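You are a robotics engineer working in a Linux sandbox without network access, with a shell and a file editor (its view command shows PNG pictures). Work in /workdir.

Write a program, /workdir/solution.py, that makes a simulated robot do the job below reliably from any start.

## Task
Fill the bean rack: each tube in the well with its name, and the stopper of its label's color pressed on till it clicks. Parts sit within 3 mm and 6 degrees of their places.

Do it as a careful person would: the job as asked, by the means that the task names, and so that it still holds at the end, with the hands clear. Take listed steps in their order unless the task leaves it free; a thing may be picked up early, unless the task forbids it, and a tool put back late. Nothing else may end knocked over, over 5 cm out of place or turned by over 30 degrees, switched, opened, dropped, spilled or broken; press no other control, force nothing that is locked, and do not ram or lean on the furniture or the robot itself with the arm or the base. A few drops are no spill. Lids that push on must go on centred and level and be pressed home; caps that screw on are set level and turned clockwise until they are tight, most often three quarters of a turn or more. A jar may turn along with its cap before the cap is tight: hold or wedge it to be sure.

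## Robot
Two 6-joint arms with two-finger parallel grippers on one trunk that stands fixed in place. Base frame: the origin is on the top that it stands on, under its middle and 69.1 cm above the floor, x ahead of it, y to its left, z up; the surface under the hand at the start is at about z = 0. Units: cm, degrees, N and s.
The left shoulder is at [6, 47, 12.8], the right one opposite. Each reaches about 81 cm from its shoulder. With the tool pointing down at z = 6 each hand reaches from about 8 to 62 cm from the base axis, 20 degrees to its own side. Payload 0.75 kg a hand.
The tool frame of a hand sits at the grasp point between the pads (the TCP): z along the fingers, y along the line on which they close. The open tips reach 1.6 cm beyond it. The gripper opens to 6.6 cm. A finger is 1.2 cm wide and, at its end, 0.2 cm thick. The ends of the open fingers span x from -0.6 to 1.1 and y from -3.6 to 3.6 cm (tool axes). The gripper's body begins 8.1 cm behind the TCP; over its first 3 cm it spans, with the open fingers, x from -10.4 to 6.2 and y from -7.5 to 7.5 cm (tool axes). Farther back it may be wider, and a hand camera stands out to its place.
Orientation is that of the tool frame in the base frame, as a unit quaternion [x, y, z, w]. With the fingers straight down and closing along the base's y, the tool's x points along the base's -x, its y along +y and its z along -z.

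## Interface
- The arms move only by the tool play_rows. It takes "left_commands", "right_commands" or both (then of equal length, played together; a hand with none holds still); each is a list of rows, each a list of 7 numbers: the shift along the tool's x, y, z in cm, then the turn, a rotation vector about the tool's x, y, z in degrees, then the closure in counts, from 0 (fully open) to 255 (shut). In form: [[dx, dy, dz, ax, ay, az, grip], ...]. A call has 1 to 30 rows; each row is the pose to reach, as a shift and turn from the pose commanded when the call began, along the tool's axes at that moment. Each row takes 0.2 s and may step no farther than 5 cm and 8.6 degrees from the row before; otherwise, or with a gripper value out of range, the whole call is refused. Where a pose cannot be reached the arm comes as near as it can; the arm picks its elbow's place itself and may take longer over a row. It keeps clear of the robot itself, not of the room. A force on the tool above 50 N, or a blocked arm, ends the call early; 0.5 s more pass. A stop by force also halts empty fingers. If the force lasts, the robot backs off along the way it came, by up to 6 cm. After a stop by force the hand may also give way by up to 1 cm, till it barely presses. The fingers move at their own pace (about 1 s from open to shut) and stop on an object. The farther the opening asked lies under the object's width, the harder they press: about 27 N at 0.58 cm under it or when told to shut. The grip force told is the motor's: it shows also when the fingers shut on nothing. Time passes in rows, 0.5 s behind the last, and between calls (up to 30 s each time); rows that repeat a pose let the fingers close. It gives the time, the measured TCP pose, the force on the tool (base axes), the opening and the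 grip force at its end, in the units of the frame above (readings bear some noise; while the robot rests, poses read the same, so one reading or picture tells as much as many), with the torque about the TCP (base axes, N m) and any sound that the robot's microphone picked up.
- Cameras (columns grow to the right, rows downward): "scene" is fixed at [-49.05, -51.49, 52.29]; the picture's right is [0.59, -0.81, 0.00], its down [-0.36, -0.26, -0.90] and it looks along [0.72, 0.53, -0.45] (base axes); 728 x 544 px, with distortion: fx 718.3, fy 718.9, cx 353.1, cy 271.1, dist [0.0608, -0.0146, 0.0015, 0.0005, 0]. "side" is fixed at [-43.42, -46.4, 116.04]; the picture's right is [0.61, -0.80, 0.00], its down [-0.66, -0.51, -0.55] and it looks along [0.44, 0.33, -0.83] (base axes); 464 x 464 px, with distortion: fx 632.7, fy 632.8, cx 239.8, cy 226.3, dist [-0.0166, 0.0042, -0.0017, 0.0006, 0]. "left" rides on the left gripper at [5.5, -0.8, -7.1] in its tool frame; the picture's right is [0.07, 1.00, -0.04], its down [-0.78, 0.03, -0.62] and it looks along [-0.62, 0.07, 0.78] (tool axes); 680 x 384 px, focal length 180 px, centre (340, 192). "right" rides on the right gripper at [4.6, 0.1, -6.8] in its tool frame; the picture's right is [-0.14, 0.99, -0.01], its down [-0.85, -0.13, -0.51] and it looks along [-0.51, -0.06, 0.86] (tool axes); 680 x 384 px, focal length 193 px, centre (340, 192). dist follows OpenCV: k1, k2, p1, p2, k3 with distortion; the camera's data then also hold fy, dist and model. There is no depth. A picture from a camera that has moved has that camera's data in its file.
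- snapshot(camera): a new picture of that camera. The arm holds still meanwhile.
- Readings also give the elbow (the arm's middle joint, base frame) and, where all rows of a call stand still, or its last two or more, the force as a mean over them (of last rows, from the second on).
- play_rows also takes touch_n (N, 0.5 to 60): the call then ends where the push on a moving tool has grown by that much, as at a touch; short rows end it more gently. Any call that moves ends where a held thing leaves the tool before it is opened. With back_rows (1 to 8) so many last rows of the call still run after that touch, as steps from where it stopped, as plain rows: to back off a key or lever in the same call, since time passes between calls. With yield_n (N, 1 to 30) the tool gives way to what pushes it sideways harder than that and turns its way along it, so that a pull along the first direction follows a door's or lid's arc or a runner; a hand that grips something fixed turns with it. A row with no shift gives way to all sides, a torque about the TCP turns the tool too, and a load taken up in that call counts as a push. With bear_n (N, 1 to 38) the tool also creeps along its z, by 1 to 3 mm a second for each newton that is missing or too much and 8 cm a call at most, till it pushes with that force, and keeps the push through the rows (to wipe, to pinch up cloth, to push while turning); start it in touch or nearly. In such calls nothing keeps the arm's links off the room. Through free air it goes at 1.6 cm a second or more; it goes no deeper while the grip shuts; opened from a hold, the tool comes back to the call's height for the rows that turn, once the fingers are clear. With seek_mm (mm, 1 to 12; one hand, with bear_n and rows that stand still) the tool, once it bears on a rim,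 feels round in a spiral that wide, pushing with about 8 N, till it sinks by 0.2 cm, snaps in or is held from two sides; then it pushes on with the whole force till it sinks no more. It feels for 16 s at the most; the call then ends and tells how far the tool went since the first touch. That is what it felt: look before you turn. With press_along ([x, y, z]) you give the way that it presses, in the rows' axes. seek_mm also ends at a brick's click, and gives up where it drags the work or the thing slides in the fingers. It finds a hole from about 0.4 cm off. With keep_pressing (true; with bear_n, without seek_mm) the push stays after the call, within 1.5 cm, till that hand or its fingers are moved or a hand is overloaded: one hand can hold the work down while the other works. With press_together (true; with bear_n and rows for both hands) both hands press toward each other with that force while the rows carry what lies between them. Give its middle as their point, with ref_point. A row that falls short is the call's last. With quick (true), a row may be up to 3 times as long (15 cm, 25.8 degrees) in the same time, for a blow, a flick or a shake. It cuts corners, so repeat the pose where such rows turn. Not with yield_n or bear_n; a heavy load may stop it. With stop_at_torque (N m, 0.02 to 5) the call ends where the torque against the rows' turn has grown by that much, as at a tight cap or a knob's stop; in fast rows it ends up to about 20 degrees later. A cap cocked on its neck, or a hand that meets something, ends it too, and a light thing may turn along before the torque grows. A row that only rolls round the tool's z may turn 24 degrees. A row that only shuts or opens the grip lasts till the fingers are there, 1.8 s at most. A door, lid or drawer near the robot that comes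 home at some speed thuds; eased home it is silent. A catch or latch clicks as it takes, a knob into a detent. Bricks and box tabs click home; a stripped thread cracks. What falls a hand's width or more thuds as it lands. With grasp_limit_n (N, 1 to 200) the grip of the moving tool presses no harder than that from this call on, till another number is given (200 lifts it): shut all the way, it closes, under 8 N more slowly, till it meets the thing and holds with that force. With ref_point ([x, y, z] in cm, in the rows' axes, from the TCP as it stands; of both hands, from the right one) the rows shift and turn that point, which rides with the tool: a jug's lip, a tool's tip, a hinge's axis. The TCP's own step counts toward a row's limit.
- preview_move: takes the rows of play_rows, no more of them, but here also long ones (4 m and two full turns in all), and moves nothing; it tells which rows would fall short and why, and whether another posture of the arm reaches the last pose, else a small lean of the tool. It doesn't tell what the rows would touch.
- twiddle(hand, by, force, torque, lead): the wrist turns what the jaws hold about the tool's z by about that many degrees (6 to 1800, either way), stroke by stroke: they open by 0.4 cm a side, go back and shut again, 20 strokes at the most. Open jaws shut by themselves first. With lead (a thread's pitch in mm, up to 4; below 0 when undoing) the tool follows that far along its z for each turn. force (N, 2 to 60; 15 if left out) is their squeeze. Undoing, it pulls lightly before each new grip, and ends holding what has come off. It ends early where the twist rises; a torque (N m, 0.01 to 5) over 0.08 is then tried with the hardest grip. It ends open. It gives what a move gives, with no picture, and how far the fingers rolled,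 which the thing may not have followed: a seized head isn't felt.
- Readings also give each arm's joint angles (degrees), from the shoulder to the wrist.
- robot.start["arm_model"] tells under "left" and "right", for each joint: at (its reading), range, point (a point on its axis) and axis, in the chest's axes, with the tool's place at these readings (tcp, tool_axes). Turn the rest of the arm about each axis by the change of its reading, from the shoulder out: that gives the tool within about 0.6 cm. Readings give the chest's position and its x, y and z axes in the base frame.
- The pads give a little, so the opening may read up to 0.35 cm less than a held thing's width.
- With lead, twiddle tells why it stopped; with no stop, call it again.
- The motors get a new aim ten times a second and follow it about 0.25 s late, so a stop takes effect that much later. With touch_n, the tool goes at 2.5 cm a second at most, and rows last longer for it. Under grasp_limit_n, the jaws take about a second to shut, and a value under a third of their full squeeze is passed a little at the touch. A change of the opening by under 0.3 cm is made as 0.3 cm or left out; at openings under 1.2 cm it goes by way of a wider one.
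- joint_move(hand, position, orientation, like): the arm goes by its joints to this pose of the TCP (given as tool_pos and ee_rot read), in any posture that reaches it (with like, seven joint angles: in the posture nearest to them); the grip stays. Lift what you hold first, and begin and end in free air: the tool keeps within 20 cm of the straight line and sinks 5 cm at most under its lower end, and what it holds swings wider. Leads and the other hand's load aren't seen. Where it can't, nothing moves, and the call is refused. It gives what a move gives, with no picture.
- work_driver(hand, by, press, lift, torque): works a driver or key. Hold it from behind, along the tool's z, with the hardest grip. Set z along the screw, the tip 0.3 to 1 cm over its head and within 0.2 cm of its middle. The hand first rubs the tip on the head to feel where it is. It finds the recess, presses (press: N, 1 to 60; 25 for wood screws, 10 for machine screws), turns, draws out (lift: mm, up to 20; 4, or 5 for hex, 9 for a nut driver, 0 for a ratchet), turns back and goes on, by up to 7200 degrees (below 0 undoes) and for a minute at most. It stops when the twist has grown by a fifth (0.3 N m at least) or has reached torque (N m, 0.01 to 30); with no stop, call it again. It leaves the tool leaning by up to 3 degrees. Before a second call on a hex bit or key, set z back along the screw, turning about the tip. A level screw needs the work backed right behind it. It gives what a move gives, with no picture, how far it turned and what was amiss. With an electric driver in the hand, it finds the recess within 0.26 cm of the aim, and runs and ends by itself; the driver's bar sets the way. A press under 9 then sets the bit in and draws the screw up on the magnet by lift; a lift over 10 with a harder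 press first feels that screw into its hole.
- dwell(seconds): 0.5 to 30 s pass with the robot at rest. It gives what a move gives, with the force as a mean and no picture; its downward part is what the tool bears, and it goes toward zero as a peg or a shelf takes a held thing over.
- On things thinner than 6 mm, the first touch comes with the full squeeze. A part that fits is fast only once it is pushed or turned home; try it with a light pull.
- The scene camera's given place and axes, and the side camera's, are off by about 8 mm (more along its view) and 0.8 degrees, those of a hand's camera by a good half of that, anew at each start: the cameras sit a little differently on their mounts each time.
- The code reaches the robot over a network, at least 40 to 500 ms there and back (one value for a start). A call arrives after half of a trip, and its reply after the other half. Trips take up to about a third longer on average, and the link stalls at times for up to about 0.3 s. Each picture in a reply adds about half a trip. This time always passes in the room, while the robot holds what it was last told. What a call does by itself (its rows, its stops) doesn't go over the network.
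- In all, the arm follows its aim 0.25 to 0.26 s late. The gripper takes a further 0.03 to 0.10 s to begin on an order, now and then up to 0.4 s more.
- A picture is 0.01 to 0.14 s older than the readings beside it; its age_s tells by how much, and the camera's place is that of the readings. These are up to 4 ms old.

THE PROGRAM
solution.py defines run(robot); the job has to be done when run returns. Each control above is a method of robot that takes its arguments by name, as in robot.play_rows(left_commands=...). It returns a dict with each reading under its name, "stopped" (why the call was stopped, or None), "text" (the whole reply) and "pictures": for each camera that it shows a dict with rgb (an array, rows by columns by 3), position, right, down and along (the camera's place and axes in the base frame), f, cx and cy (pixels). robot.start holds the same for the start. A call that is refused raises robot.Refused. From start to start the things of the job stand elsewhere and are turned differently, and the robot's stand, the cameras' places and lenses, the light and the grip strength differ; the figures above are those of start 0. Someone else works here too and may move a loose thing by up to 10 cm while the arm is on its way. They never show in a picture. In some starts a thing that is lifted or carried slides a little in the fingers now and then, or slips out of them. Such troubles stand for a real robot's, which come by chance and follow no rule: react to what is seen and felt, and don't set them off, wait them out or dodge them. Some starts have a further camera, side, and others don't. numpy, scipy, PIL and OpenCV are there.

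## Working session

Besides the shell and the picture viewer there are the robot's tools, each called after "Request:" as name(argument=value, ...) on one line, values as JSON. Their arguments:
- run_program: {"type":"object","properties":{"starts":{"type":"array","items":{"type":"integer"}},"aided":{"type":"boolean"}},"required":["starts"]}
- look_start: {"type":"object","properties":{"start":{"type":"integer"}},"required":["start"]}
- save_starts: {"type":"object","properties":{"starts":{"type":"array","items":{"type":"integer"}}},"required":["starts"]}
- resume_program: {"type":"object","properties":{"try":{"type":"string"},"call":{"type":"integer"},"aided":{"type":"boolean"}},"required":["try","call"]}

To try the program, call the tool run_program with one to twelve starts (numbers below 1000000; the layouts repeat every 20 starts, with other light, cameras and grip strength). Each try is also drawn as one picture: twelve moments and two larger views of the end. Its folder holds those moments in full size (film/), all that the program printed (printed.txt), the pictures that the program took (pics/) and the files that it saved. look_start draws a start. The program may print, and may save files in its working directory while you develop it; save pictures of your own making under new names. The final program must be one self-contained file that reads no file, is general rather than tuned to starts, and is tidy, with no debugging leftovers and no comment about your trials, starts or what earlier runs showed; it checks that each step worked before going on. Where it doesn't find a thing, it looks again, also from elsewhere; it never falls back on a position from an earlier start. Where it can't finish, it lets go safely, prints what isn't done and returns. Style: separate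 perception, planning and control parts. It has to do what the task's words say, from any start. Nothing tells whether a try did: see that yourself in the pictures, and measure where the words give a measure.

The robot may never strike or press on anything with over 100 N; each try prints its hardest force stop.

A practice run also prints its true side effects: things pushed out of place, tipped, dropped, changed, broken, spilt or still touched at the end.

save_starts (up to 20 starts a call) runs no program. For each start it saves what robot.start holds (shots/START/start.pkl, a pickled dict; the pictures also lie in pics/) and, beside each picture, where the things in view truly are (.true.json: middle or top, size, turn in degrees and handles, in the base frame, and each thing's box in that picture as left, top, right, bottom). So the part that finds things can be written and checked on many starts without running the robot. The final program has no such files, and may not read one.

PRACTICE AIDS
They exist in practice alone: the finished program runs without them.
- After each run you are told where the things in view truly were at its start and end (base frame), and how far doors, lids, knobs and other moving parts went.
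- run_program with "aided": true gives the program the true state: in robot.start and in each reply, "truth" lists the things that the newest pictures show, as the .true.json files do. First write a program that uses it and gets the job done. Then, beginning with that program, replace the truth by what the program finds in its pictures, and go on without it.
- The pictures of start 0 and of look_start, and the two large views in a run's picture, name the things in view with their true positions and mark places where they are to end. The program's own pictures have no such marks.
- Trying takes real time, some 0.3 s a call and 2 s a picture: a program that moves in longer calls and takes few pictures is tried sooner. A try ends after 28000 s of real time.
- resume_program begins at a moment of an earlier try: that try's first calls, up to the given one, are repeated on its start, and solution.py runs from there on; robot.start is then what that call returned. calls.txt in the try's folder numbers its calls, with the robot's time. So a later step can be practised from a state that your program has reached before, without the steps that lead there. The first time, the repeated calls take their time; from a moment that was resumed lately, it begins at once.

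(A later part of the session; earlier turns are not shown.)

```bash
cd /workdir && cat src/f_job.py
```

```text
from e_arm import *  # DEV

# =============================================================================
# Control: the job
# =============================================================================

class Job:
    """Looks, picks the next part, carries it to its seat, checks, and looks anew after every setback."""

    # Poses of the left hand, mirrored for the right one: x, y, z, heading and lean.
    PARK = (27, 42, 32, -15, 0)
    LADEN_PARKS = ((34, 38, 37), (32, 40, 31))
    LOOKOUTS = (((40, 9, 31, -35, 25), (24, 8, 32, -10, 12), (13, 22, 32, -30, 0), (32, 22, 32, -125, 10),
                 (50, 26, 31, -80, 15), (38, 30, 32, 5, 15)),
                ((30, 28, 32, -60, 20), (14, 14, 32, -60, 10), (33, 4, 31, -70, 25), (46, 16, 31, -20, 25),
                 (42, 22, 31, -140, 5), (24, 24, 32, 40, 5)))
    MOST_STEPS, MOST_SETBACKS, MOST_IDLE = 60, 16, 4

    def __init__(self, robot):
        start = robot.start
        chest = np.round(start["chest position"], 1)
        kinematics = {hand: Kinematics(start["arm_model"][hand], chest) for hand in HANDS}
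        self.link, self.sight = Link(robot), Perception(start["pictures"], kinematics)
        self.world = self.sight.world
        self.arms = {hand: Arm(self.link, hand, kinematics[hand], self.world) for hand in HANDS}
        self.planner = Planner(self.world, self.sight.clutter, self.arms)
        self.attempts, self.presses, self.misfits = collections.Counter(), collections.Counter(), set()
        self.surveyed, self.idle = False, 0

    # ---- moving

    def travel(self, arm, goal):
        legs = self.planner.route(arm.hand, arm.pose, goal, self.planner.outline(arm.opening, arm.part))
        if legs is None:
            raise Setback(f"the {arm.hand} hand finds no free way")
        stopped = arm.follow(legs, stride=2.5 if arm.part else 3.5)
        self.check_hold(arm)
        if stopped or norm(arm.pose.pos - goal.pos) > 2.5:
            raise Setback(f"the {arm.hand} hand did not arrive: {stopped}")

    def settle(self, arm, goal, within=0.3):
        """Go straight to a near pose in free air, and again till the hand is close enough."""
        for leeway in (2.0, 1.3, 1.3, 1.3):
            leg = self.planner.line(arm.hand, arm.pose, goal)
            if leg is None:
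                raise Setback(f"the {arm.hand} hand cannot reach that far")
            stopped = arm.follow([leg], stride=1.2)
            self.check_hold(arm)
            miss = norm(arm.pose.pos - goal.pos)
            if stopped or miss > leeway:
                raise Setback(f"the {arm.hand} hand is held back")
            if miss < within:
                break

    def rise(self, arm, height):
        poses = self.planner.climb(arm.hand, arm.pose, arm.pose.pos[2] + height)[1:]
        if poses:
            arm.follow([self.planner.joints(arm.hand, poses)[0]], stride=1.5, afresh=False)
        self.check_hold(arm)

    def check_hold(self, arm):
        part = arm.part
        if part and arm.opening < 2.2:
            arm.part = part.hold = None
            part.known = False
            raise Setback(f"the {part} slipped out of the fingers")

    def posture(self, arm, x, y, z, heading, lean):
        side = 1 if arm.hand == "left" else -1
        return Pose(np.array([x, side * y, z], float), tool_axes(math.radians(side * heading), math.radians(lean)))

    def can_go(self, arm, goal):
        return self.planner.route(arm.hand, arm.pose, goal, self.planner.outline(arm.opening, arm.part)) is not None

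    def park(self, arm):
        goals = [self.posture(arm, *self.PARK)]
        if arm.part:
            lean = math.degrees(math.atan2(-arm.pose.axes[2, 0], -arm.pose.axes[2, 2]))
            goals = [self.posture(arm, *place, self.PARK[3], share * lean)
                     for share in (1, 0.5, 0) for place in self.LADEN_PARKS]
        if all(norm(arm.pose.pos - goal.pos) > 3 for goal in goals):
            self.travel(arm, next((goal for goal in goals[:-1] if self.can_go(arm, goal)), goals[-1]))

    def make_way_for(self, arm):
        for other in self.arms.values():
            if other is not arm:
                self.park(other)

    # ---- looking

    def survey(self):
        """Look the whole table over, from more places if need be, and bring the world up to date."""
        shots = []
        for arm in self.arms.values():
            if not arm.part and arm.opening_asked < FULL_OPENING:
                self.rise(arm, 6)
                arm.open_to(FULL_OPENING)
        arms = sorted(self.arms.values(), key=lambda arm: arm.pose.pos[2] + (arm.hand == "left"))
        self.park(arms[0])
        for lookouts in self.LOOKOUTS:
            for arm in arms[::-1]:
                for lookout in () if arm.part else lookouts + (self.PARK,):
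                    pose = self.posture(arm, *lookout)
                    if self.can_go(arm, pose):
                        self.travel(arm, pose)
                        shots.append(self.link.shot(arm.hand))
                self.park(arm)
            complete = self.sight.take_in([self.link.shot(name) for name in self.sight.fixed_cameras] + shots)
            if complete and not self.idle:
                break
        self.surveyed = True

    def look(self, arm, wanted=(), fixed=False):
        """Look from the hand, and from a fixed camera if asked. A setback if things are not where they were."""
        shots = [self.link.shot(name) for name in [arm.hand] + self.sight.fixed_cameras[:fixed]]
        seen, gone = self.sight.follow(shots, arm.part, arm.pose)
        self.report(arm, list(wanted), gone)  # DEV2
        for part in gone + [part for part in wanted if part not in seen]:
            raise Setback(f"the {part} is not where it was")

    def undone(self):
        return [part for part in self.world.parts[1:]
                if not self.sight.seated(part) or part.kind == "stopper" and part not in self.link.clicked]

    # ---- handling

    def pick(self, arm, part, grasp):
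        world, planner = self.world, self.planner

        def grip():
            return planner.grip(part, world.pose(part), grasp.height, grasp.axes)

        clear = 5.0 if part.kind == "tube" else 3.2
        self.travel(arm, planner.climb(arm.hand, grip().raised(clear), world.table + 15)[-1])
        self.look(arm)
        self.travel(arm, grip().raised(clear))
        world.loosen(part, [0.2, 0.2, 0.01, 0.001, 0.001, 0.001])
        self.look(arm, [part])
        self.settle(arm, grip().raised(0.6), within=0.45)
        self.settle(arm, grip())
        self.look(arm, [part])
        arm.open_to(0.0)
        width = 2 * part.radius * world.scale[0]
        debug("   grip", round(arm.opening - width, 2), (arm.pose.pos - grip().pos).round(2))  # DEV2
        if not width - 0.6 < arm.opening < width + 0.3:
            arm.open_to(RELEASE_OPENING)
            raise Setback(f"the fingers did not get hold of the {part}")
        hold = arm.pose.inverse() @ world.pose(part)
        arm.part, part.hold = part, hold.shifted(-hold.apply(grasp.height * UP) * [0, 1, 0])
        self.rise(arm, 3.5)
        self.look(arm)

    def holding_at(self, part, foot, axes, axis=UP):
        """The tool pose, with about these axes, at which the held part has its foot here and this axis."""
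        axes = turn_onto(axes @ part.hold.axes[:, 2], axis) @ axes
        return Pose(foot - axes @ part.hold.pos, axes)

    def let_go(self, arm, pose, spread):
        part = arm.part
        arm.part = part.hold = None
        self.world.put(part, pose, spread)
        arm.open_to(RELEASE_OPENING)
        self.rise(arm, 6.0 if part.kind == "tube" else 4.5)
        arm.open_to(FULL_OPENING)

    def lower(self, arm, floor, depth=0.0, stir=0.0):
        """Lower the held part with a light push to the floor of a hole this deep. Returns how far it stays above."""
        foot, give = arm.part.hold.pos, np.clip(arm.give(5), 0.7, 1.2)
        aimed = left = arm.pose.apply(foot)[2] - floor
        while (target := max(min(left, depth) - give, -0.3)) < aimed - 0.25:
            arm.sink(aimed - target, foot, stir)
            self.check_hold(arm)
            aimed, left, stir = target, arm.pose.apply(foot)[2] - floor, 0.0
            debug("   lower", round(aimed, 2), round(left, 2), arm.force)  # DEV2
        return left

    def insert(self, arm, axes):
        """Lower the held part into its seat; where it lands on the rim, lift it, look again and stir it more widely."""
        world, part = self.world, arm.part
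        depth, leeway = (RACK_HEIGHT - WELL_FLOOR, 0.8) if part.kind == "tube" else (PLUG_DEPTH, 0.4)
        depth *= world.scale[2]

        def over_rim(height):
            return self.holding_at(part, self.sight.seat(part)[0], axes).raised(depth + height)

        self.travel(arm, self.planner.climb(arm.hand, over_rim(2.0), over_rim(5.0).pos[2])[-1])
        for stir in (0.12, 0.25, 0.25, 0.4, 0.4, 0.55):
            self.look(arm, [world.rack], fixed=True)
            self.settle(arm, over_rim(1.2), within=0.45)
            self.look(arm, [world.rack], fixed=True)
            seat = self.sight.seat(part)[0]
            self.settle(arm, over_rim(0.45))
            arm.centre(part.hold.pos, seat)
            debug("   stir", stir, (arm.pose.apply(part.hold.pos) - seat - depth * UP).round(2))  # DEV2
            if self.lower(arm, seat[2], depth, stir) < leeway or part in self.link.clicked:
                return
            self.rise(arm, 2.0)
        self.misfits.add(part)
        raise Setback(f"the {part} does not go into the {self.sight.seat(part)[1]}")

    def jostled(self):
        """Work at the rack may have pushed it, and what stands in it, a little."""
        self.world.loosen(self.world.rack, [0.15, 0.15, 0.001, 0.0001, 0.0001, 0.01])
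        for part in self.world.parts[1:]:
            if self.sight.seated(part):
                self.world.loosen(part, [0.15, 0.15, 0.02, 0.002, 0.002, 0.001])

    def seat_tube(self, arm, axes):
        tube = arm.part
        self.insert(arm, axes)
        self.let_go(arm, Pose(self.sight.seat(tube)[0], np.eye(3)), [0.05, 0.05, 0.1, 0.005, 0.005, 0.001])
        self.jostled()
        self.look(arm, [tube, self.world.rack], fixed=True)

    def seat_stopper(self, arm, axes):
        self.link.worked_on = stopper = arm.part
        self.insert(arm, axes)
        try:
            arm.bear_down((6, 12, 18, 24, 29, 34, 38), lambda: stopper in self.link.clicked)
        finally:
            self.let_go(arm, Pose(self.sight.seat(stopper)[0], np.eye(3)), [0.05, 0.05, 0.15, 0.03, 0.03, 0.001])
        self.jostled()
        self.look(arm, [stopper], fixed=True)

    def press_home(self, stopper):
        """Press on a stopper with shut fingers till it clicks; one that sits askew and won't is to be set on anew."""
        world = self.world
        cost, hand, axes, tip = self.planner.press(stopper)
        if cost == math.inf:
            self.misfits.add(stopper)
            raise Setback(f"no hand gets at the {stopper}")
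        arm = self.arms[hand]
        self.make_way_for(arm)
        self.travel(arm, Pose(world.point(stopper, CAP_TOP * UP) - axes @ tip, axes).raised(3.5))
        self.look(arm, [stopper])
        top = world.point(stopper, CAP_TOP * UP)
        arm.open_to(0.0)
        self.settle(arm, Pose(top - axes @ tip, axes).raised(0.6))
        arm.centre(tip, top)
        self.link.worked_on = stopper
        self.presses[stopper] += 1
        arm.sink(arm.pose.apply(tip)[2] - top[2] + 0.25, tip)
        arm.bear_down((8, 15, 21, 27, 32, 36, 40, 44), lambda: stopper in self.link.clicked)
        self.rise(arm, 3.5)
        arm.open_to(FULL_OPENING)
        self.jostled()
        world.loosen(stopper, [0.05, 0.05, 0.15, 0.05, 0.05, 0.001])
        self.look(arm, [stopper], fixed=True)
        if stopper not in self.link.clicked:
            if world.tilt(stopper) > 4 or self.presses[stopper] > 1:
                self.misfits.add(stopper)
            raise Setback(f"the {stopper} did not click")

    def set_down(self, arm, spot, axes):
        """Put the held part on the table, the way up that it has with these tool axes."""
        part = arm.part

        def resting():
            rest = self.world.resting(part, spot, axes @ part.hold.axes[:, 2])
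            return self.holding_at(part, rest.pos, axes, rest.axes[:, 2])

        self.travel(arm, resting().raised(4.0))
        self.look(arm, fixed=True)
        self.settle(arm, resting().raised(0.6))
        if self.lower(arm, resting().apply(part.hold.pos)[2]) > 0.6:
            raise Setback(f"the {part} does not come down on the table")
        self.let_go(arm, resting() @ part.hold, [0.4, 0.4, 0.04, 0.005, 0.005, 0.05])
        self.look(arm, [part])

    def deliver(self, arm, way):
        if way.spot is not None:
            self.set_down(arm, way.spot, way.axes)
        elif arm.part.kind == "tube":
            self.seat_tube(arm, way.axes)
        else:
            self.seat_stopper(arm, way.axes)

    def unload(self, arm, may_seat=False):
        """Bring a part that a setback has left in the hand to its seat, or else to a free spot."""
        way = self.planner.way_on(arm.hand, arm.part, self.sight.seat(arm.part) if may_seat else None)
        if not way:
            raise Setback(f"there is no room to put the {arm.part} down")
        debug("unload", arm.part, way.cost, way.spot)  # DEV2
        self.make_way_for(arm)
        self.surveyed &= way.spot is None
        self.deliver(arm, way)

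    def carry(self, part, way):
        arm = self.arms[way.grasp.hand]
        debug(part, arm.hand, "cost %.1f" % way.cost, "grasp", way.grasp.height, round(math.degrees(way.grasp.lean)), "lean", round(math.degrees(math.asin(-way.axes[2, 0]))), way.spot, "t", self.link.reading["t"])  # DEV2
        self.attempts[part] += 1
        self.surveyed &= self.world.tilt(part) < 14
        self.make_way_for(arm)
        self.pick(arm, part, way.grasp)
        self.link.clicked.discard(part)
        self.misfits.discard(part)
        self.deliver(arm, way)

    def ready(self, part):
        """Whether a part's seat is known and waits for it."""
        return self.sight.knows_seats() and (part.kind == "tube" or self.sight.seated(self.sight.seat(part)[1]))

    def advance(self):
        """Do the next step: tubes first, then their stoppers."""
        for arm in self.arms.values():
            if arm.part:
                self.attempts[arm.part] += 1
                hopeful = arm.part not in self.misfits and self.attempts[arm.part] % 4 > 0
                return self.unload(arm, hopeful and self.ready(arm.part))
        parts = [part for part in self.undone() if part.known and self.ready(part)]
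        for part in parts:
            if self.sight.seated(part) and part not in self.misfits:
                return self.press_home(part)
        options = []
        for kind in ("tube", "stopper"):
            for part in parts:
                ways = self.planner.ways(part, self.sight.seat(part)) if part.kind == kind else []
                if ways:
                    options.append((part, ways[max(self.attempts[part] - 1, 0) % len(ways)]))
            if any(self.attempts[part] < 4 for part, _ in options):
                break
        self.idle = 0 if options else self.idle + 1
        if not options:
            raise Setback("nothing that is left to do can be seen and reached")
        return self.carry(*min(options, key=lambda option: self.effort(*option)))

    def effort(self, part, way):
        """Fallen parts go first, then far-leaning carries; cramped and stubborn ones last. A parked hand waits."""
        fallen, leaning = self.world.tilt(part) > 14, way.axes[2, 0] < -0.45
        parked = self.arms[way.grasp.hand].pose.pos[2] > 28
        return max(way.cost, 6.0) - 25 * fallen - 2 * leaning + parked + 20 * max(self.attempts[part] - 2, 0)

    def work(self):
        setbacks = 0
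        for _ in range(self.MOST_STEPS):
            try:
                if not (self.surveyed and self.undone()):
                    self.survey()
                    if not self.undone():
                        return
                self.advance()
            except Setback as setback:
                print(f"Setback: {setback}.")
                setbacks, self.surveyed = setbacks + 1, False
                if setbacks >= self.MOST_SETBACKS or self.idle >= self.MOST_IDLE:
                    return

    def ease_down(self, arm):
        """Lower the held part onto whatever is under it, and let go."""
        self.lower(arm, self.world.table, depth=math.inf)
        self.let_go(arm, arm.pose @ arm.part.hold, Tracker.TURNED)

    def finish(self):
        """Put down whatever is still held, on a free spot or else right below, and take the hands away."""
        for arm in sorted(self.arms.values(), key=lambda arm: arm.pose.pos[2]):
            for step, laden in ((self.unload, True), (self.ease_down, True), (self.park, False)):
                try:
                    if bool(arm.part) == laden:
                        step(arm)
                except Setback as setback:
                    print(f"Setback: {setback}.")


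def run(robot):
    job = Job(robot)
    job.work()
    job.finish()
    print("Not done: " + ", ".join(map(str, job.undone())) if job.undone() else "The bean rack is filled.")
```

View /workdir/runs/014_start107/film.png

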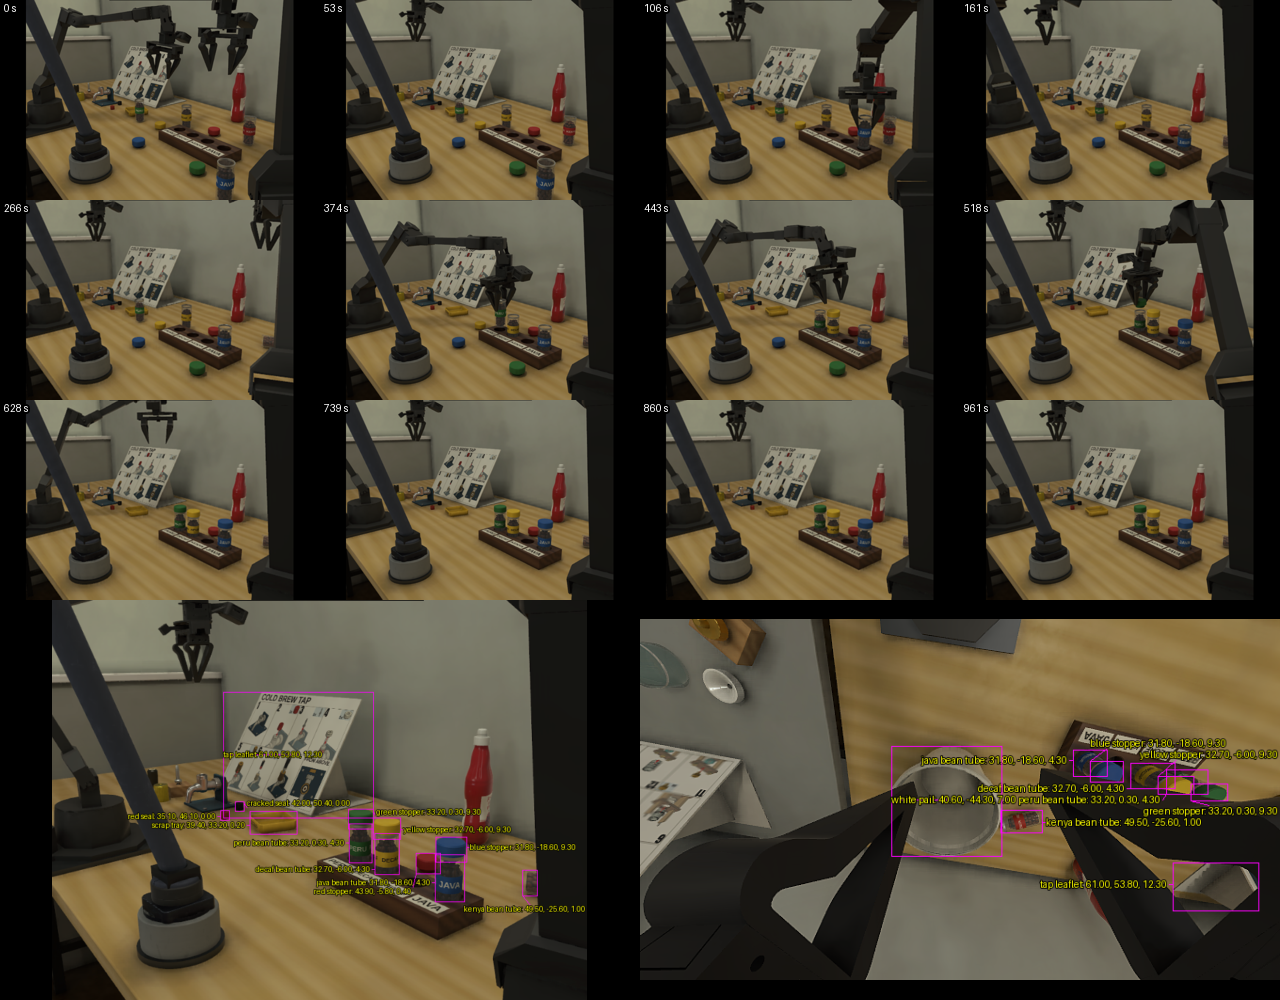

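```bash
cd /workdir && cat src/c2_find.py
```

```text
from c_world import *  # DEV

# =============================================================================
# Perception: finding, reading and following things
# =============================================================================

class Eyes:
    """Turns pictures into views; knows where each hand's camera truly sits beside its fingers."""

    def __init__(self, world, kinematics):
        self.world, self.kinematics, self.shift = world, kinematics, {}

    def calibrate(self, hand, shots):
        views = [View(hand, picture) for _, picture, _ in shots]
        views[0].pos, views[0].axes = read_pose(shots[0][2], hand).inverse() @ Pose(views[0].pos, views[0].axes)
        self.shift[hand] = fit_mount(views, shots[0][2][hand + "_opening"])

    def view(self, name, picture, reading):
        view = View(name, picture)
        if name in HANDS:
            tool = read_pose(reading, name)
            view.pivot, view.joints = tool.pos, read_joints(reading, name)
            view.told_pos = view.told_pos + tool.axes @ self.shift[name]
            view.pos, view.axes = tool.inverse() @ Pose(view.told_pos, view.told_axes)
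            view.clear = finger_mask(view, reading[name + "_opening"])
        self.world.aim(view)
        for hand in set(HANDS) - {name}:
            q = read_joints(reading, hand)
            balls = hand_balls(round(reading[hand + "_opening"], 1))
            view.cover(*arm_balls(self.kinematics[hand], q, self.world.tool_pose(hand, q), balls))
        view.learn_table()
        return view


class RackFinder:
    """Finds the rack, ties the cameras to it and reads its cards."""

    SPREAD = [4, 4, 0.01, 0.001, 0.001, 0.1]

    def __init__(self, world):
        self.world, self.rack = world, world.rack

    def share(self, view):
        """How much of the rack's top the view should show, and how large."""
        self.world.aim(view)
        local = level_grid(np.linspace(-12, 12, 9), [-3.5, -2, 1, 4], RACK_HEIGHT).reshape(-1, 3)
        points = self.world.point(self.rack, local)
        way = points.mean(axis=0) - view.pos
        zoom = view.focal[0] / norm(way) * abs(unit(way)[2]) ** 0.5
        return self.world.visible(view, points, but=self.rack).mean(), zoom

    def lock(self, view, reach):
        """Pull a view, and the rack, onto where the rack shows near its expected place. True if its edges then fit."""
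        world = self.world
        world.aim(view)
        level, (pos, axes) = world.table + RACK_HEIGHT * world.scale[2], world.pose(self.rack)
        score, x, y, yaw, scale = spot_rack(view, level, pos[:2], (reach, reach),
                                            math.atan2(axes[1, 0], axes[0, 0]) + np.radians([-7, -3.5, 0, 3.5, 7]),
                                            world.scale[0] * np.array([0.9, 0.95, 1, 1.05, 1.1]))
        if score < 0.45:
            return False
        local = np.array([[-9, CARD_ACROSS, RACK_HEIGHT], [9, CARD_ACROSS, RACK_HEIGHT]]).repeat(2, axis=0)
        uv = view.project([x, y, level] + (local * [scale, scale, 0]) @ rot([0, 0, yaw]).T)
        world.solve([view], [Marks(view, self.rack, "spot", local, uv, np.tile(np.eye(2), (2, 1)), 2.0, 4)], slack=100)
        found, cov = world.fit([view], [self.rack], (0.5, 0.35, 0.2, 0.1))
        met, expected = world.support(found, self.rack)
        if met < max(35, 0.55 * expected):
            world.undo([view])
            return False
        world.commit(cov)
        return True

    def spots(self, views):
        """Places where a view seems to show the rack: clear ones as they turn up, then the others."""
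        world, doubtful = self.world, []
        for view in views:
            world.aim(view)
            score, x, y, yaw, _ = spot_rack(view, world.table + RACK_HEIGHT * world.scale[2], (32, 0), (26, 34),
                                            np.radians(np.arange(0, 360, 7.5)), [world.scale[0]], cell=0.75)
            if score > 0.7:
                yield view, x, y, yaw
            elif score > 0.45:
                doubtful.append((score, (view, x, y, yaw)))
        yield from (spot for _, spot in sorted(doubtful, key=lambda entry: -entry[0]))

    def tie(self, views, first):
        """Bring the cameras, whose errors are still unknown, into line with the rack as the first view shows it."""
        locked = collections.Counter([first.name])
        for view in sorted(views, key=lambda v: -self.share(v)[0] ** 3 * self.share(v)[1]):
            if locked[view.name] < (3 if view.name in HANDS else 1) and self.share(view)[0] > 0.5:
                locked[view.name] += self.lock(view, 4 if locked[view.name] else 9)

    def stands(self, views):
        """Whether the views together show the rack where it is believed to be."""
        found, _ = self.world.fit(views, [self.rack], (0.5, 0.25, 0.1))
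        met, expected = self.world.support(found, self.rack)
        pose = self.world.pose(self.rack)
        self.world.undo(views)
        self.world.put(self.rack, pose, self.SPREAD)
        return met > 0.55 * expected

    def find(self, views, wells):
        """Find the rack by its edges and cards. Returns the well of each name, which may be known already, or None."""
        world = self.world
        if self.rack.known:
            world.loosen(self.rack, self.SPREAD)
            if self.stands(views):
                return wells
        before = world.prior.copy(), world.cov.copy()
        for first, x, y, yaw in self.spots(views):
            world.put(self.rack, Pose(np.array([x, y, world.table]), rot([0, 0, yaw])), self.SPREAD)
            if self.lock(first, 2):
                if not wells:
                    self.tie(views, first)
                read = (not wells or self.stands(views)) and self.read_cards(views, wells)
                if read:
                    return read
            world.prior, world.cov = before[0].copy(), before[1].copy()
            world.undo(views)
        self.rack.known = False
        return None

    def read_cards(self, views, wells):
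        """The well of each name; where they are known, one card that bears them out will do."""
        scores = np.array([self.read_card(views, along) for along in WELL_ALONG])
        if wells:
            return wells if max(scores[well, NAMES.index(name)] for name, well in wells.items()) > 0.65 else None
        names, margin = best_order(scores)
        debug("   cards", names, round(margin, 2), scores.max(axis=1).round(2))  # DEV2
        return {name: well for well, name in enumerate(names)} if min(margin, *scores.max(axis=1)) > 0.35 else None

    def read_card(self, views, along):
        grid = level_grid(along + np.linspace(-2.65, 2.65, 80), CARD_ACROSS + np.linspace(1.1, -1.1, 34), RACK_HEIGHT)
        points, shots = self.world.point(self.rack, grid.transpose(1, 0, 2)), []
        for view in views:
            self.world.aim(view)
            if self.world.visible(view, points[::8, ::8], but=self.rack).all():
                uv = view.project(points)
                shots.append((min(norm(uv[17, 0] - uv[17, -1]), 2.5 * norm(uv[0, 40] - uv[-1, 40])), view, uv))
        total, weights = np.zeros(len(NAMES)), 1e-6
        for size, view, uv in sorted(shots, key=lambda shot: -shot[0])[:4]:
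            ink = -sample(view.sharp, uv).mean(axis=-1).astype(np.float32)
            scores = word_scores(ink - 0.7 * cv2.GaussianBlur(ink, (0, 0), 5), (62, 66, 70, 73), (14, 17, 20))
            weight = size * max(scores.max(), 0.01) ** 2
            total, weights = total + weight * scores, weights + weight
        return total / weights


def best_order(scores):
    """The name for each row of word scores, and how clearly that order wins."""
    rows = range(len(scores))
    orders = sorted(((scores[rows, order].sum(), order) for order in itertools.permutations(rows)), reverse=True)
    return [NAMES[k] for k in orders[0][1]], orders[0][0] - orders[1][0]


class LabelReader:
    """Reads the tubes' labels, on which a name runs round three times; every survey adds to the evidence."""

    def __init__(self, world):
        self.world, self.evidence = world, np.zeros((len(COLOURS), len(NAMES)))
        self.models = np.array([[print_spectrum(np.pad(word_image(name, (width, 28 - 2 * edge)),
                                                       ((edge, edge), (0, 80 - width))))
                                 for width in range(58, 71, 3) for edge in (6, 7)] for name in NAMES]).conj()

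    def unwrapped(self, view, tube):
        """The ink on one third of the label, pieced together from what the view shows best; or None."""
        world, ring = self.world, arc(BAND_RADIUS, tube.middle, 0, 2 * math.pi, 240)[0]
        points = world.point(tube, ring + np.linspace(0.7 * UP, -0.7 * UP, 28)[:, None])
        uv, outward = view.project(points), points[14] - world.point(tube, tube.middle * UP)
        sharpness = np.minimum(np.linalg.norm(uv[0] - uv[-1], axis=1) / 19,
                               np.linalg.norm(np.gradient(uv[14], axis=0), axis=1))
        facing = ((view.pos - points[14]) * outward).sum(axis=1) > 0
        shown = facing & world.visible(view, points[::9], but=tube).all(axis=0)
        weights = (shown * sharpness ** 3).reshape(3, 80)
        if weights.any(axis=0).mean() < 0.7:
            return None
        grey = sample(view.sharp, uv).mean(axis=-1)
        ink = grey - np.vstack([grey[:3], grey[-3:]]).mean(axis=0)
        ink = (ink.reshape(28, 3, 80) * weights).sum(axis=1) / (weights.sum(axis=0) + 1e-9)
        return ink * np.sign(ink.mean())

    def read(self, views):
        """The name on the label of each colour, and how clearly that order wins."""
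        for row, tube in zip(self.evidence, self.world.tubes.values()):
            matches = np.zeros(self.models.shape[:2] + (80,))
            for ink in (self.unwrapped(view, tube) for view in views if tube.known):
                if ink is not None:
                    match = np.fft.irfft2(print_spectrum(ink) * self.models)[..., range(-3, 4), :].max(axis=-2)
                    matches += np.maximum(ndimage.maximum_filter1d(match, 7, mode="wrap"), 0) ** 4
            row += matches.max(axis=(1, 2))
        names, margin = best_order(self.evidence ** 0.25)
        debug("   labels", names, round(margin, 2))  # DEV2
        return dict(zip(COLOURS, names)), margin


Sighting = collections.namedtuple("Sighting", "rating pose spread")


def fanned(counts):
    """Unit vectors all round, so many for each tilt in degrees."""
    return [rot(turn * UP) @ rot([0, math.radians(tilt), 0]) @ UP
            for tilt, count in counts.items() for turn in np.arange(count) * 2 * math.pi / count]


class PartFinder:
    """Finds tubes and stoppers by the colour that they show in several views, however they lie.

    Ratings of poses that are not upright count by the factor doubt.
    """

    def __init__(self, world, doubt=0.97):
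        self.world, self.doubt = world, doubt

    def likeness(self, view, part, middles, axis):
        """How much the view looks like the part at each of these places (0 to 1), and how much it can tell."""
        world = self.world
        groups, count, breadth = probes(part.kind, middles, axis, view.pos)
        groups = [middles[:, None] + (points - middles[:, None]) * world.scale for points in groups]
        uv = [view.project(points) for points in groups]
        inside, outside, dark = (sample(view.rgb, places) for places in uv)
        within, beyond = (np.minimum(view.tint(part.colour, rgb) / part.vivid, 1) for rgb in (inside, outside))
        shown = view.shows(uv[0]) & world.visible(view, groups[0].mean(axis=1), but=part)[:, None]
        if len(middles) == 1:
            shown, beyond = world.visible(view, groups[0], but=part), beyond * world.visible(view, groups[1], but=part)
        within = (within * shown).sum(axis=1) / np.maximum(shown.sum(axis=1), 1)
        score = np.maximum(within - 1.3 * beyond.reshape(len(middles), count, -1).mean(axis=2).max(axis=1), 0)
        if dark.size:
            score *= np.interp(dark.mean(axis=(1, 2)) / view.table.mean(), [0.1, 0.25, 0.65, 0.85], [0.3, 1, 1, 0.3])
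        pixels = breadth * view.focal[0] / np.maximum((middles - view.pos) @ view.axes[:, 2], 1)
        return score, np.clip((pixels - 2) / 8, 0, 1) * np.interp(shown.mean(axis=1), [0.4, 0.9], [0, 1])

    def evidence(self, views, part, middles, axis, trust=0.0):
        """For each place, the mean likeness over the views that would show the part; near trust where they are few."""
        scores, weights = np.array([self.likeness(view, part, middles, axis) for view in views]).transpose(1, 0, 2)
        return ((scores * weights).sum(axis=0) + 1.5 * trust) / (weights.sum(axis=0) + 1.5)

    @staticmethod
    def coloured_places(views, part, middles, count):
        """Those of these places near which most views show the part's colour."""
        votes = np.zeros(len(middles))
        for view in views:
            tint = np.minimum(view.tint(part.colour, view.rgb[::2, ::2]) / part.vivid, 1).astype(np.float32)
            near = cv2.GaussianBlur(tint, (0, 0), 2) - 0.7 * cv2.blur(tint, (31, 31))
            uv = view.project(middles + (part.kind == "tube") * unit((view.pos - middles) * [1, 1, 0]))
            votes += np.clip(sample(near, uv / 2), 0, part.vivid / 2) * view.shows(uv)
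        return middles[np.argsort(-votes)[:count]]

    def guesses(self, views, part, heights, axes, count):
        """The likeliest poses with the coloured middle at one of these heights and one of these axes."""
        world, cell = self.world, 0.5 if len(heights) == 1 else 0.8
        grid = np.stack(np.meshgrid(np.arange(-10, 72, cell), np.arange(-56, 56, cell), world.table + heights), -1)
        middles = grid.reshape(-1, 3)
        for other in world.known_parts():
            middles = middles[world.distance(other, middles) > 0.5]
        middles, best = self.coloured_places(views, part, middles, 1200 if len(heights) == 1 else 400), []
        for axis in axes:
            evidence = self.evidence(views, part, middles, axis)
            best.append((evidence.max(), world.around(part, middles[evidence.argmax()], axis)))
        return [pose for evidence, pose in sorted(best, key=lambda guess: -guess[0])[:count] if evidence > 0.12]

    def at_rest(self, part, pose):
        """The pose near this one in which the part lies flat on something, with the spread that leaves; or None."""
        world, axis = self.world, pose.axes[:, 2]
        middle = pose.apply(part.middle * world.scale[2] * UP)
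        rest = world.resting(part, middle * [1, 1, 0], axis)
        levels = [world.table]
        if world.distance(world.rack, np.r_[middle[:2], world.table + 1.6]) < 0:
            levels = [world.well(0, RACK_HEIGHT)[2]]
        if axis[2] > 0.9:
            sunk = WELL_FLOOR if part.kind == "tube" else RACK_HEIGHT - PLUG_DEPTH
            seats = [world.well(number, sunk) for number in range(len(WELL_ALONG))]
< truncated lines 272-298 >
... world.pose(part)
        evidence = self.evidence(views, part, world.point(part, [part.middle * UP]), pose.axes[:, 2], trust)[0]
        world.undo(views)
        part.known = False
        return math.sqrt(evidence * (met + 30 * trust) / (expected + 30)) * self.has_room(part, pose), pose

    def favour(self, pose):
        """Parts mostly stand upright; the other poses also fit more easily by chance."""
        return 1.0 if pose.axes[2, 2] > 0.99 else self.doubt * (1.0 if pose.axes[2, 2] < -0.99 else 0.96)

    def variants(self, views, part, pose, trust=0.0):
        """Sightings of a guess: resting either way round, or leaning on something."""
        world, free = self.world, [0.6] * 3 + [0.2] * 3
        flip = Pose(2 * part.middle * world.scale[2] * UP, rot([math.pi, 0, 0]))
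        pose = self.rate(views, part, pose, free)[1]
        body = pose.apply(np.linspace(0, part.height * UP, 5))
        propped = min(world.distance(other, body).min() for other in world.known_parts()) < part.radius + 0.3
        propped &= part.kind == "stopper" or body[:, 2].min() < world.table + RACK_HEIGHT + part.radius + 0.5
        for turned in (pose, pose @ flip):
            rest = self.at_rest(part, turned)
            if rest:
                rating, fitted = self.rate(views, part, *rest, trust)
                yield Sighting(rating * self.favour(fitted), fitted, rest[1])
            if propped and turned.axes[2, 2] > -0.9:
                rating, fitted = self.rate(views, part, turned, free, trust)
                yield Sighting(0.93 * self.doubt * rating, fitted, free)

    def find(self, views, part):
        """Look where a part was, upright on the table, in the rack, then anywhere and anyhow. A sighting, or None."""
        world = self.world
        sightings, enough = [Sighting(0.0, None, None)], 0.45 if part.kind == "tube" else 0.62
        former = part.known and self.at_rest(part, world.pose(part))
        part.known = False
        if former:
            rating, pose = self.rate(views, part, *former, trust=0.5)
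            sightings.append(Sighting(1.15 * rating, pose, former[1]))
        sunk = WELL_FLOOR if part.kind == "tube" else WELL_FLOOR + TUBE_HEIGHT - PLUG_DEPTH
        anyhow = fanned({0: 1, 30: 8, 60: 12, 90: 18, 115: 8})
        for search in (lambda: self.guesses(views, part, np.array([part.middle * world.scale[2]]), [UP], 1),
                       lambda: [Pose(world.well(number, sunk), np.eye(3)) for number in range(len(WELL_ALONG))],
                       lambda: self.guesses(views, part, np.arange(1.0, 13, 0.8), anyhow, 4)):
            if all(sighting.rating < enough for sighting in sightings):
                sightings += [variant for guess in search() for variant in self.variants(views, part, guess)]
        best = max(sightings, key=lambda sighting: sighting.rating)
        debug("   find", part, np.round([r[0] for r in sightings[1:]], 2), best.pose and (best.pose.pos.round(1), best.pose.axes[:, 2].round(2)))  # DEV2
        if best.rating < 0.55 * enough:
            return None
        world.put(part, best.pose, best.spread)
        return best

    def try_tipped(self, views, stopper, found):
        """A stopper's outline is nearly round: where a sighting of it fits poorly, try it tipped toward every side."""
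        world, middle = self.world, self.world.point(stopper, stopper.middle * UP)
        rating, _ = self.rate(views, stopper, found.pose, found.spread, trust=0.5)
        sightings = [found._replace(rating=rating * self.favour(found.pose))]
        for axis in fanned({45: 5, 90: 7}) if sightings[0].rating < 0.82 else ():
            sightings += self.variants(views, stopper, world.around(stopper, middle, axis), trust=0.5)
        if len(sightings) > 1: debug("   tipped?", stopper, round(sightings[0].rating, 2), round(tilt_of(found.pose.axes[:, 2])), max((round(float(r.rating), 2), round(tilt_of(r.pose.axes[:, 2]))) for r in sightings[1:]))  # DEV2
        world.put(stopper, *max(sightings, key=lambda sighting: sighting.rating)[1:])


class Tracker:
    """Follows known parts from one look to the next."""

    # How far a held part may be off, as shifts and turns in tool axes.
    FIRM = [0.08, 0.05, 0.08, 0.015, 0.025, 0.015]
    SLID = [0.15, 0.05, 0.25, 0.015, 0.04, 0.015]
    TURNED = [0.4, 0.08, 0.4, 0.03, 0.15, 0.03]

    def __init__(self, world):
        self.world = world

    def borne_out(self, found, part):
        met, expected = self.world.support(found, part)
        return met >= max(12, (0.4 if part.kind == "tube" else 0.5) * expected)

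    def update(self, views):
        """Refine all by the parts that show where they are expected; returns those, and the ones that fail to show."""
        world = self.world
        outset = world.mean.copy()
        found, _ = world.fit(views, world.known_parts(), (0.35, 0.15))
        seen = [part for part in world.known_parts()
                if any(self.borne_out([marks for marks in found if marks.view is view], part) for view in views)]
        close = [marks for marks in found if marks.view.name in HANDS]
        missed = [part for part in world.known_parts() if part not in seen and world.support(close, part)[1] >= 24]
        world.undo(views)
        world.mean = outset
        found, cov = world.fit(views, seen)
        world.commit(cov)
        self.found = found  # DEV2
        return seen, missed

    def follow_slide(self, views, part, tool):
        """Believe a held part to be where the views show it: as it was taken, slid down or, least likely, turned."""
        world = self.world

        def traced(hold):
            world.put(part, tool @ hold, self.FIRM)
            return sum(len(marks.uv) for marks in world.trace(views[0], part, 0.1))

        def fitted(hold, spread):
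            world.put(part, tool @ hold, spread, tool.axes)
            found, _ = world.fit(views, [part])
            met, expected = world.support([marks for marks in found if marks.view is views[0]], part)
            hold = tool.inverse() @ world.pose(part)
            world.undo(views)
            return met / (expected + 5), hold

        slides = [part.hold.shifted(-drop * tool.axes[2]) for drop in np.arange(-1.2, 3.4, 0.2)]
        turns = [Pose(np.array([x, 0, z]), rot([0, turn, 0])) @ part.hold for x, z, turn in
                 itertools.product(np.arange(-1.2, 1.3, 0.4), np.arange(-0.8, 2.9, 0.4), np.arange(-0.6, 0.7, 0.2))]
        share, _ = fitted(part.hold, self.FIRM)
        for holds, spread, gain in ((slides, self.SLID, 0.1), (turns, self.TURNED, 0.3)):
            if share + 2 * gain < 1:
                fits = [fitted(hold, spread) for hold in sorted(holds, key=traced)[-4:]]
                better, hold = max(fits, key=lambda fit: fit[0])
                if better > share + gain: debug("   slide?", round(share, 2), round(better, 2), (hold.pos - part.hold.pos).round(2))  # DEV2
                if better > max(0.42, share + gain):
                    share, part.hold = better, hold
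        world.put(part, tool @ part.hold, self.FIRM, tool.axes)


class Clutter:
    """The heights of all else on the table: what no view sees through counts as solid."""

    XS, YS, ZS = np.arange(-14.0, 86), np.arange(-64.0, 65), np.arange(0.5, 25, 1.5)
    TALLEST, WALL = 25.5, 66

    def __init__(self, world, bases):
        self.world = world
        ground = level_grid(self.XS, self.YS, 0)
        self.off_robot = np.all([np.linalg.norm((ground - base)[..., :2], axis=-1) > radius
                                 for base, radius in bases], axis=0)
        self.set_heights(self.TALLEST * ndimage.binary_erosion(self.off_robot, iterations=3, border_value=1))

    def set_heights(self, heights):
        self.heights = np.where((heights >= self.TALLEST) & (self.XS[:, None] >= self.WALL), 60, heights)
        free = np.arange(45) >= self.heights[..., None]
        self.room = ndimage.distance_transform_edt(free).astype(np.float32) - 0.5

    def distance(self, points):
        cells = np.moveaxis(points - [self.XS[0], self.YS[0], self.world.table], -1, 0)
        return ndimage.map_coordinates(self.room, cells, order=1, mode="nearest")

    def hides(self, eye, point):
        return self.distance(np.linspace(point, eye, 80)).min() < 1.0

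    def carve(self, views):
        """Cut away the space through which these views see the table, and what known things account for."""
        world = self.world
        grid = np.stack(np.meshgrid(self.XS, self.YS, world.table + self.ZS, indexing="ij"), -1)
        looks = [(view, view.project(grid).astype(np.float32)) for view in views]
        shown = np.array([view.shows(uv) for view, uv in looks])
        bare = np.array([sample(view.bare_table(), uv) > 0 for view, uv in looks]) & shown
        solid = bare.sum(axis=0) < np.clip(0.2 * shown.sum(axis=0), 0.5, 1.5)
        table, blocked = cv2.erode((~solid[..., 0]).astype(np.uint8), disc(1)), 0
        for (view, uv), covered in zip(looks, shown & ~bare):
            behind = view.on_level(uv, world.table)[..., 1::-1] - [self.YS[0] - 1, self.XS[0] - 1]
            blocked = blocked + covered * sample(np.pad(table, 1), behind)
        for part in world.known_parts():
            if not part.hold:
                solid &= ~(world.distance(part, grid) < 1.6).any(axis=-1, keepdims=True)
        solid &= self.off_robot[..., None]
        feet = cv2.morphologyEx(solid[..., 0].astype(np.uint8), cv2.MORPH_OPEN, np.ones((2, 2), np.uint8))
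        near_feet, afloat = cv2.dilate(feet, disc(3)) > 0, solid & (blocked >= 4)
        standing = feet > 0
        for level in range(len(self.ZS)):
            standing = solid[..., level] & near_feet & ndimage.binary_dilation(standing)
            broad = cv2.morphologyEx(afloat[..., level].astype(np.uint8), cv2.MORPH_OPEN, disc(2))
            solid[..., level] = standing | (cv2.dilate(broad, disc(1)) > 0)
        self.set_heights((solid * (self.ZS + 1.0)).max(axis=-1))


class Perception:
    """What the robot knows: where things are, what the wells and tubes are called, and what is in the way."""

    def __init__(self, cameras, kinematics):
        self.fixed_cameras = [name for name in cameras if name not in HANDS]
        self.world = World({**{name: FixedError for name in self.fixed_cameras},
                            **{hand: ArmError(kinematics[hand]) for hand in HANDS}})
        self.eyes, self.tracker = Eyes(self.world, kinematics), Tracker(self.world)
        self.labels = LabelReader(self.world)
        bases = [(kinematics[hand].shoulder, 16) for hand in HANDS] + [(np.zeros(3), MAST_RADIUS + 2)]
        self.clutter = Clutter(self.world, bases)
        self.wells, self.names = None, None

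    def calibrate(self, views):
        """Fit the cameras' errors to the rack and the parts. True if both hands' pictures then agree with the world."""
        world = self.world
        for group in (world.stoppers, world.tubes):
            for part in group.values():
                PartFinder(world, doubt=0.8).find(views, part)
            world.forget_certainty()
            self.tracker.update(views)
        for hand in HANDS:
            found = [marks for view in views if view.name == hand for part in world.known_parts()
                     for marks in world.trace(view, part, 0.1)]
            met, expected = np.sum([world.support(found, part) for part in world.parts], axis=0)
            debug("   calibrated", hand, met, expected, world.mean[:3])  # DEV2
            if met < 0.5 * expected:
                return False
        return True

    def take_in(self, shots):
        """Find everything in pictures of the whole table. True if nothing is missing or in doubt."""
        world = self.world
        if not self.wells:
            world.start_over()
            for hand in HANDS:
                self.eyes.calibrate(hand, [shot for shot in shots if shot[0] == hand])
        loose = [part for part in world.parts[1:] if not part.hold]
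        for part in world.parts:
            part.known &= not part.hold
        views = [self.eyes.view(*shot) for shot in shots]
        racked = {part: world.pose(world.rack).inverse() @ world.pose(part) for part in loose if self.seated(part)}
        wells = RackFinder(world).find(views, self.wells)
        if not wells or not (self.wells or self.calibrate(views)):
            world.rack.known = False
            return False
        self.wells = wells
        for part, pose in racked.items():
            world.put(part, world.pose(world.rack) @ pose, Tracker.FIRM)
        finder = PartFinder(world)
        for part in loose:
            found = finder.find(views, part)
            if found and part.kind == "stopper":
                finder.try_tipped(views, part, found)
        self.tracker.update(views)
        self.clutter.carve(views)
        names, margin = self.labels.read(views)
        self.names = names if margin > 0.08 else None
        return margin > 0.2 and all(part.known for part in loose)

    def follow(self, shots, held, tool):
        """Follow the parts in pictures, the first from a hand; returns those that show, and those that have left."""
        world = self.world
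        world.drift(shots[0][0])
        views = [self.eyes.view(*shot) for shot in shots]
        if held:
            self.tracker.follow_slide(views, held, tool)
        seen, missed = self.tracker.update(views)
        if held in seen:
            held.hold = tool.inverse() @ world.pose(held)
        gone = [part for part in missed if part.colour and part is not held and self.has_left(views[0], part)]
        for part in gone:
            part.known = self.seated(part)
        return seen, gone

    def has_left(self, view, part):
        """Whether the view has a free sight of a part's place and shows none of its colour there."""
        middle = self.world.point(part, [part.middle * UP])
        likeness, weight = PartFinder(self.world).likeness(view, part, middle, self.world.pose(part).axes[:, 2])
        debug("   left?", part, likeness.round(2), weight.round(2), self.clutter.hides(view.pos, middle[0]))  # DEV2
        return likeness[0] < 0.05 and weight[0] > 0.8 and not self.clutter.hides(view.pos, middle[0])

    def knows_seats(self):
        return bool(self.world.rack.known and self.wells and self.names)

    def seat(self, part):
        """Where a part's foot belongs, and the thing that takes it."""
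        world = self.world
        if part.kind == "tube":
            return world.well(self.wells[self.names[part.colour]], WELL_FLOOR), world.rack
        return world.mouth(world.tubes[part.colour], PLUG_DEPTH), world.tubes[part.colour]

    def seated(self, part):
        if not (part.known and self.knows_seats()) or part.hold:
            return False
        foot, onto = self.seat(part)
        if part.kind == "stopper" and not self.seated(onto):
            return False
        return norm(self.world.pose(part).pos - foot) < 0.6 and self.world.tilt(part) < 12
```

```bash
cd /workdir && cat mkdev.sh mkfinal.sh; cat exp/replay.py; cat exp/lie.py; cat exp/resv.py
```

```text
#!/bin/bash
cd /workdir; ./mk.sh src/a_kin.py src/b_see.py src/c_world.py src/c2_find.py src/d_plan.py src/e_arm.py src/f_job.py exp/rec.py exp/dev.py "$@"
#!/bin/bash
cd /workdir; python - <<'P'
out=[]
for f in 'a_kin b_see c_world c2_find d_plan e_arm f_job'.split():
    out.append(''.join(l for l in open(f'src/{f}.py') if not l.rstrip().endswith(('# DEV','# DEV2'))).strip('\n'))
open('solution.py','w').write(open('src/0_head.py').read()+'\n'+'\n\n\n'.join(out)+'\n')
P
python -m py_compile solution.py && wc -l solution.py; grep -nE "debug|truth|open\(|DEV" solution.py
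# replays a run with its own solution.py and pickles the perception state at every look with a held part
import sys,importlib.util,copy; sys.path.insert(0,'/workdir/exp')
import os; from sv import lazyrun,pickle,np
class Rep:
    class Refused(Exception): pass
    def __init__(s,log): s.all=log; s.start=log[0][2]; s.i=0; s.log=[log[0]]
    def __getattr__(s,n):
        def f(**k):
            s.i+=1
            if s.i>=len(s.all): raise StopIteration
            m,_,r=s.all[s.i]; s.log.append(s.all[s.i])
            assert m==n,(s.i,m,n)
            if 'refused' in r: raise s.Refused(r['refused'])
            return r
        return f
def load(d):
    sp=importlib.util.spec_from_file_location('old',f'runs/{d}/solution.py'); M=importlib.util.module_from_spec(sp); sp.loader.exec_module(M); return M
def state(s):
    w=s.world
    return dict(mean=w.mean.copy(),cov=w.cov.copy(),prior=w.prior.copy(),shift=dict(s.eyes.shift),wells=s.wells,names=s.names,heights=s.clutter.heights.astype(np.float16),parts=[(p.base.copy(),p.known,p.hold and tuple(p.hold)) for p in w.parts])
if __name__=='__main__':
  for d in sys.argv[1:]:
    M=load(d); log,shots=lazyrun('runs/'+d); rob=Rep(log); out=[]; old=M.Perception.follow
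    def follow(s,shots,held,tool):
        out.append((state(s),[(c,p['i']) for c,p,r in shots],held and s.world.parts.index(held),tuple(tool)))
        return old(s,shots,held,tool)
    M.Perception.follow=follow
    try: M._run(rob)
    except Exception as e: print(d,repr(e))
    os.makedirs('tmp/st',exist_ok=True); pickle.dump(out,open(f'tmp/st/{d}.pkl','wb')); print(d,len(out),rob.i,len(log))
import sys; sys.path.insert(0,'/workdir/exp')
from held import *
def last(d,k=-1):
    job,st,sh,part,tool=list(cases(d))[k]; restore(job.sight,st); job.sight.clutter.set_heights(st['heights'].astype(float)); return job
def chain(job,p):
    w=job.world; P=job.planner; out=[]
    for _ in range(6):
        t=time.time(); ways=P.ways(p,job.sight.seat(p))
        if not ways: return False,out
        y=ways[0]; out.append('[%s h%.1f l%d c%.0f %s %.0fs]'%(y.grasp.hand[0],y.grasp.height,round(np.degrees(y.grasp.lean)),y.cost,'seat' if y.spot is None else y.spot[:2].astype(int),time.time()-t))
        if y.spot is None: return True,out
        w.put(p,P.left_at(p,*y[1:]),Tracker.FIRM); out.append(round(w.tilt(p)))
    return False,out
if __name__=='__main__':
  for d in sys.argv[1:]:
    job=last(d); w=job.world
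    for p in w.parts[1:]:
        if w.tilt(p)>20: print(d[9:],p,round(w.tilt(p)),*chain(job,p))
import sys; sys.path.insert(0,'/workdir/exp')
from ori import *
verbose=sys.argv[1]=='v'
for d in sys.argv[2:]:
    seen=set()
    for job,k,sv in states(d):
        s=job.sight; w=s.world; T=truth(sv); key=str([(n,np.round(t['centre']).tolist(),t['tilt']) for n,t in sorted(T.items()) if 'tube' in n or 'stopper' in n])
        if key in seen: continue
        seen.add(key); S._D.clear(); t=time.time(); ok=s.take_in(sv); E=errs(w,T); bad=[f'{n} {e-E["rack"]}' for n,e in E.items() if norm(e-E['rack'])>.6] if 'rack' in E else ['NO RACK']
        bad+=[f'{p} tilt {w.tilt(p):.0f}|{T[S._tname(p)]["tilt"]}' for p in w.known_parts() if S._tname(p) in T and max(w.tilt(p),T[S._tname(p)]['tilt'])>6]
        R=[max(map(float,l.split('[')[1].split(']')[0].split()),default=0) for l in S._D if 'find' in l][-8:]
        print(d[1:3],d[9:],k,'%.0fs'%(time.time()-t),'min %.2f'%min(R),'tip',sum('tipped' in l for l in S._D),*[f'MISSING {p}' for p in w.parts if not(p.known or p.hold)],*bad,flush=True)
        if verbose: flush()
```

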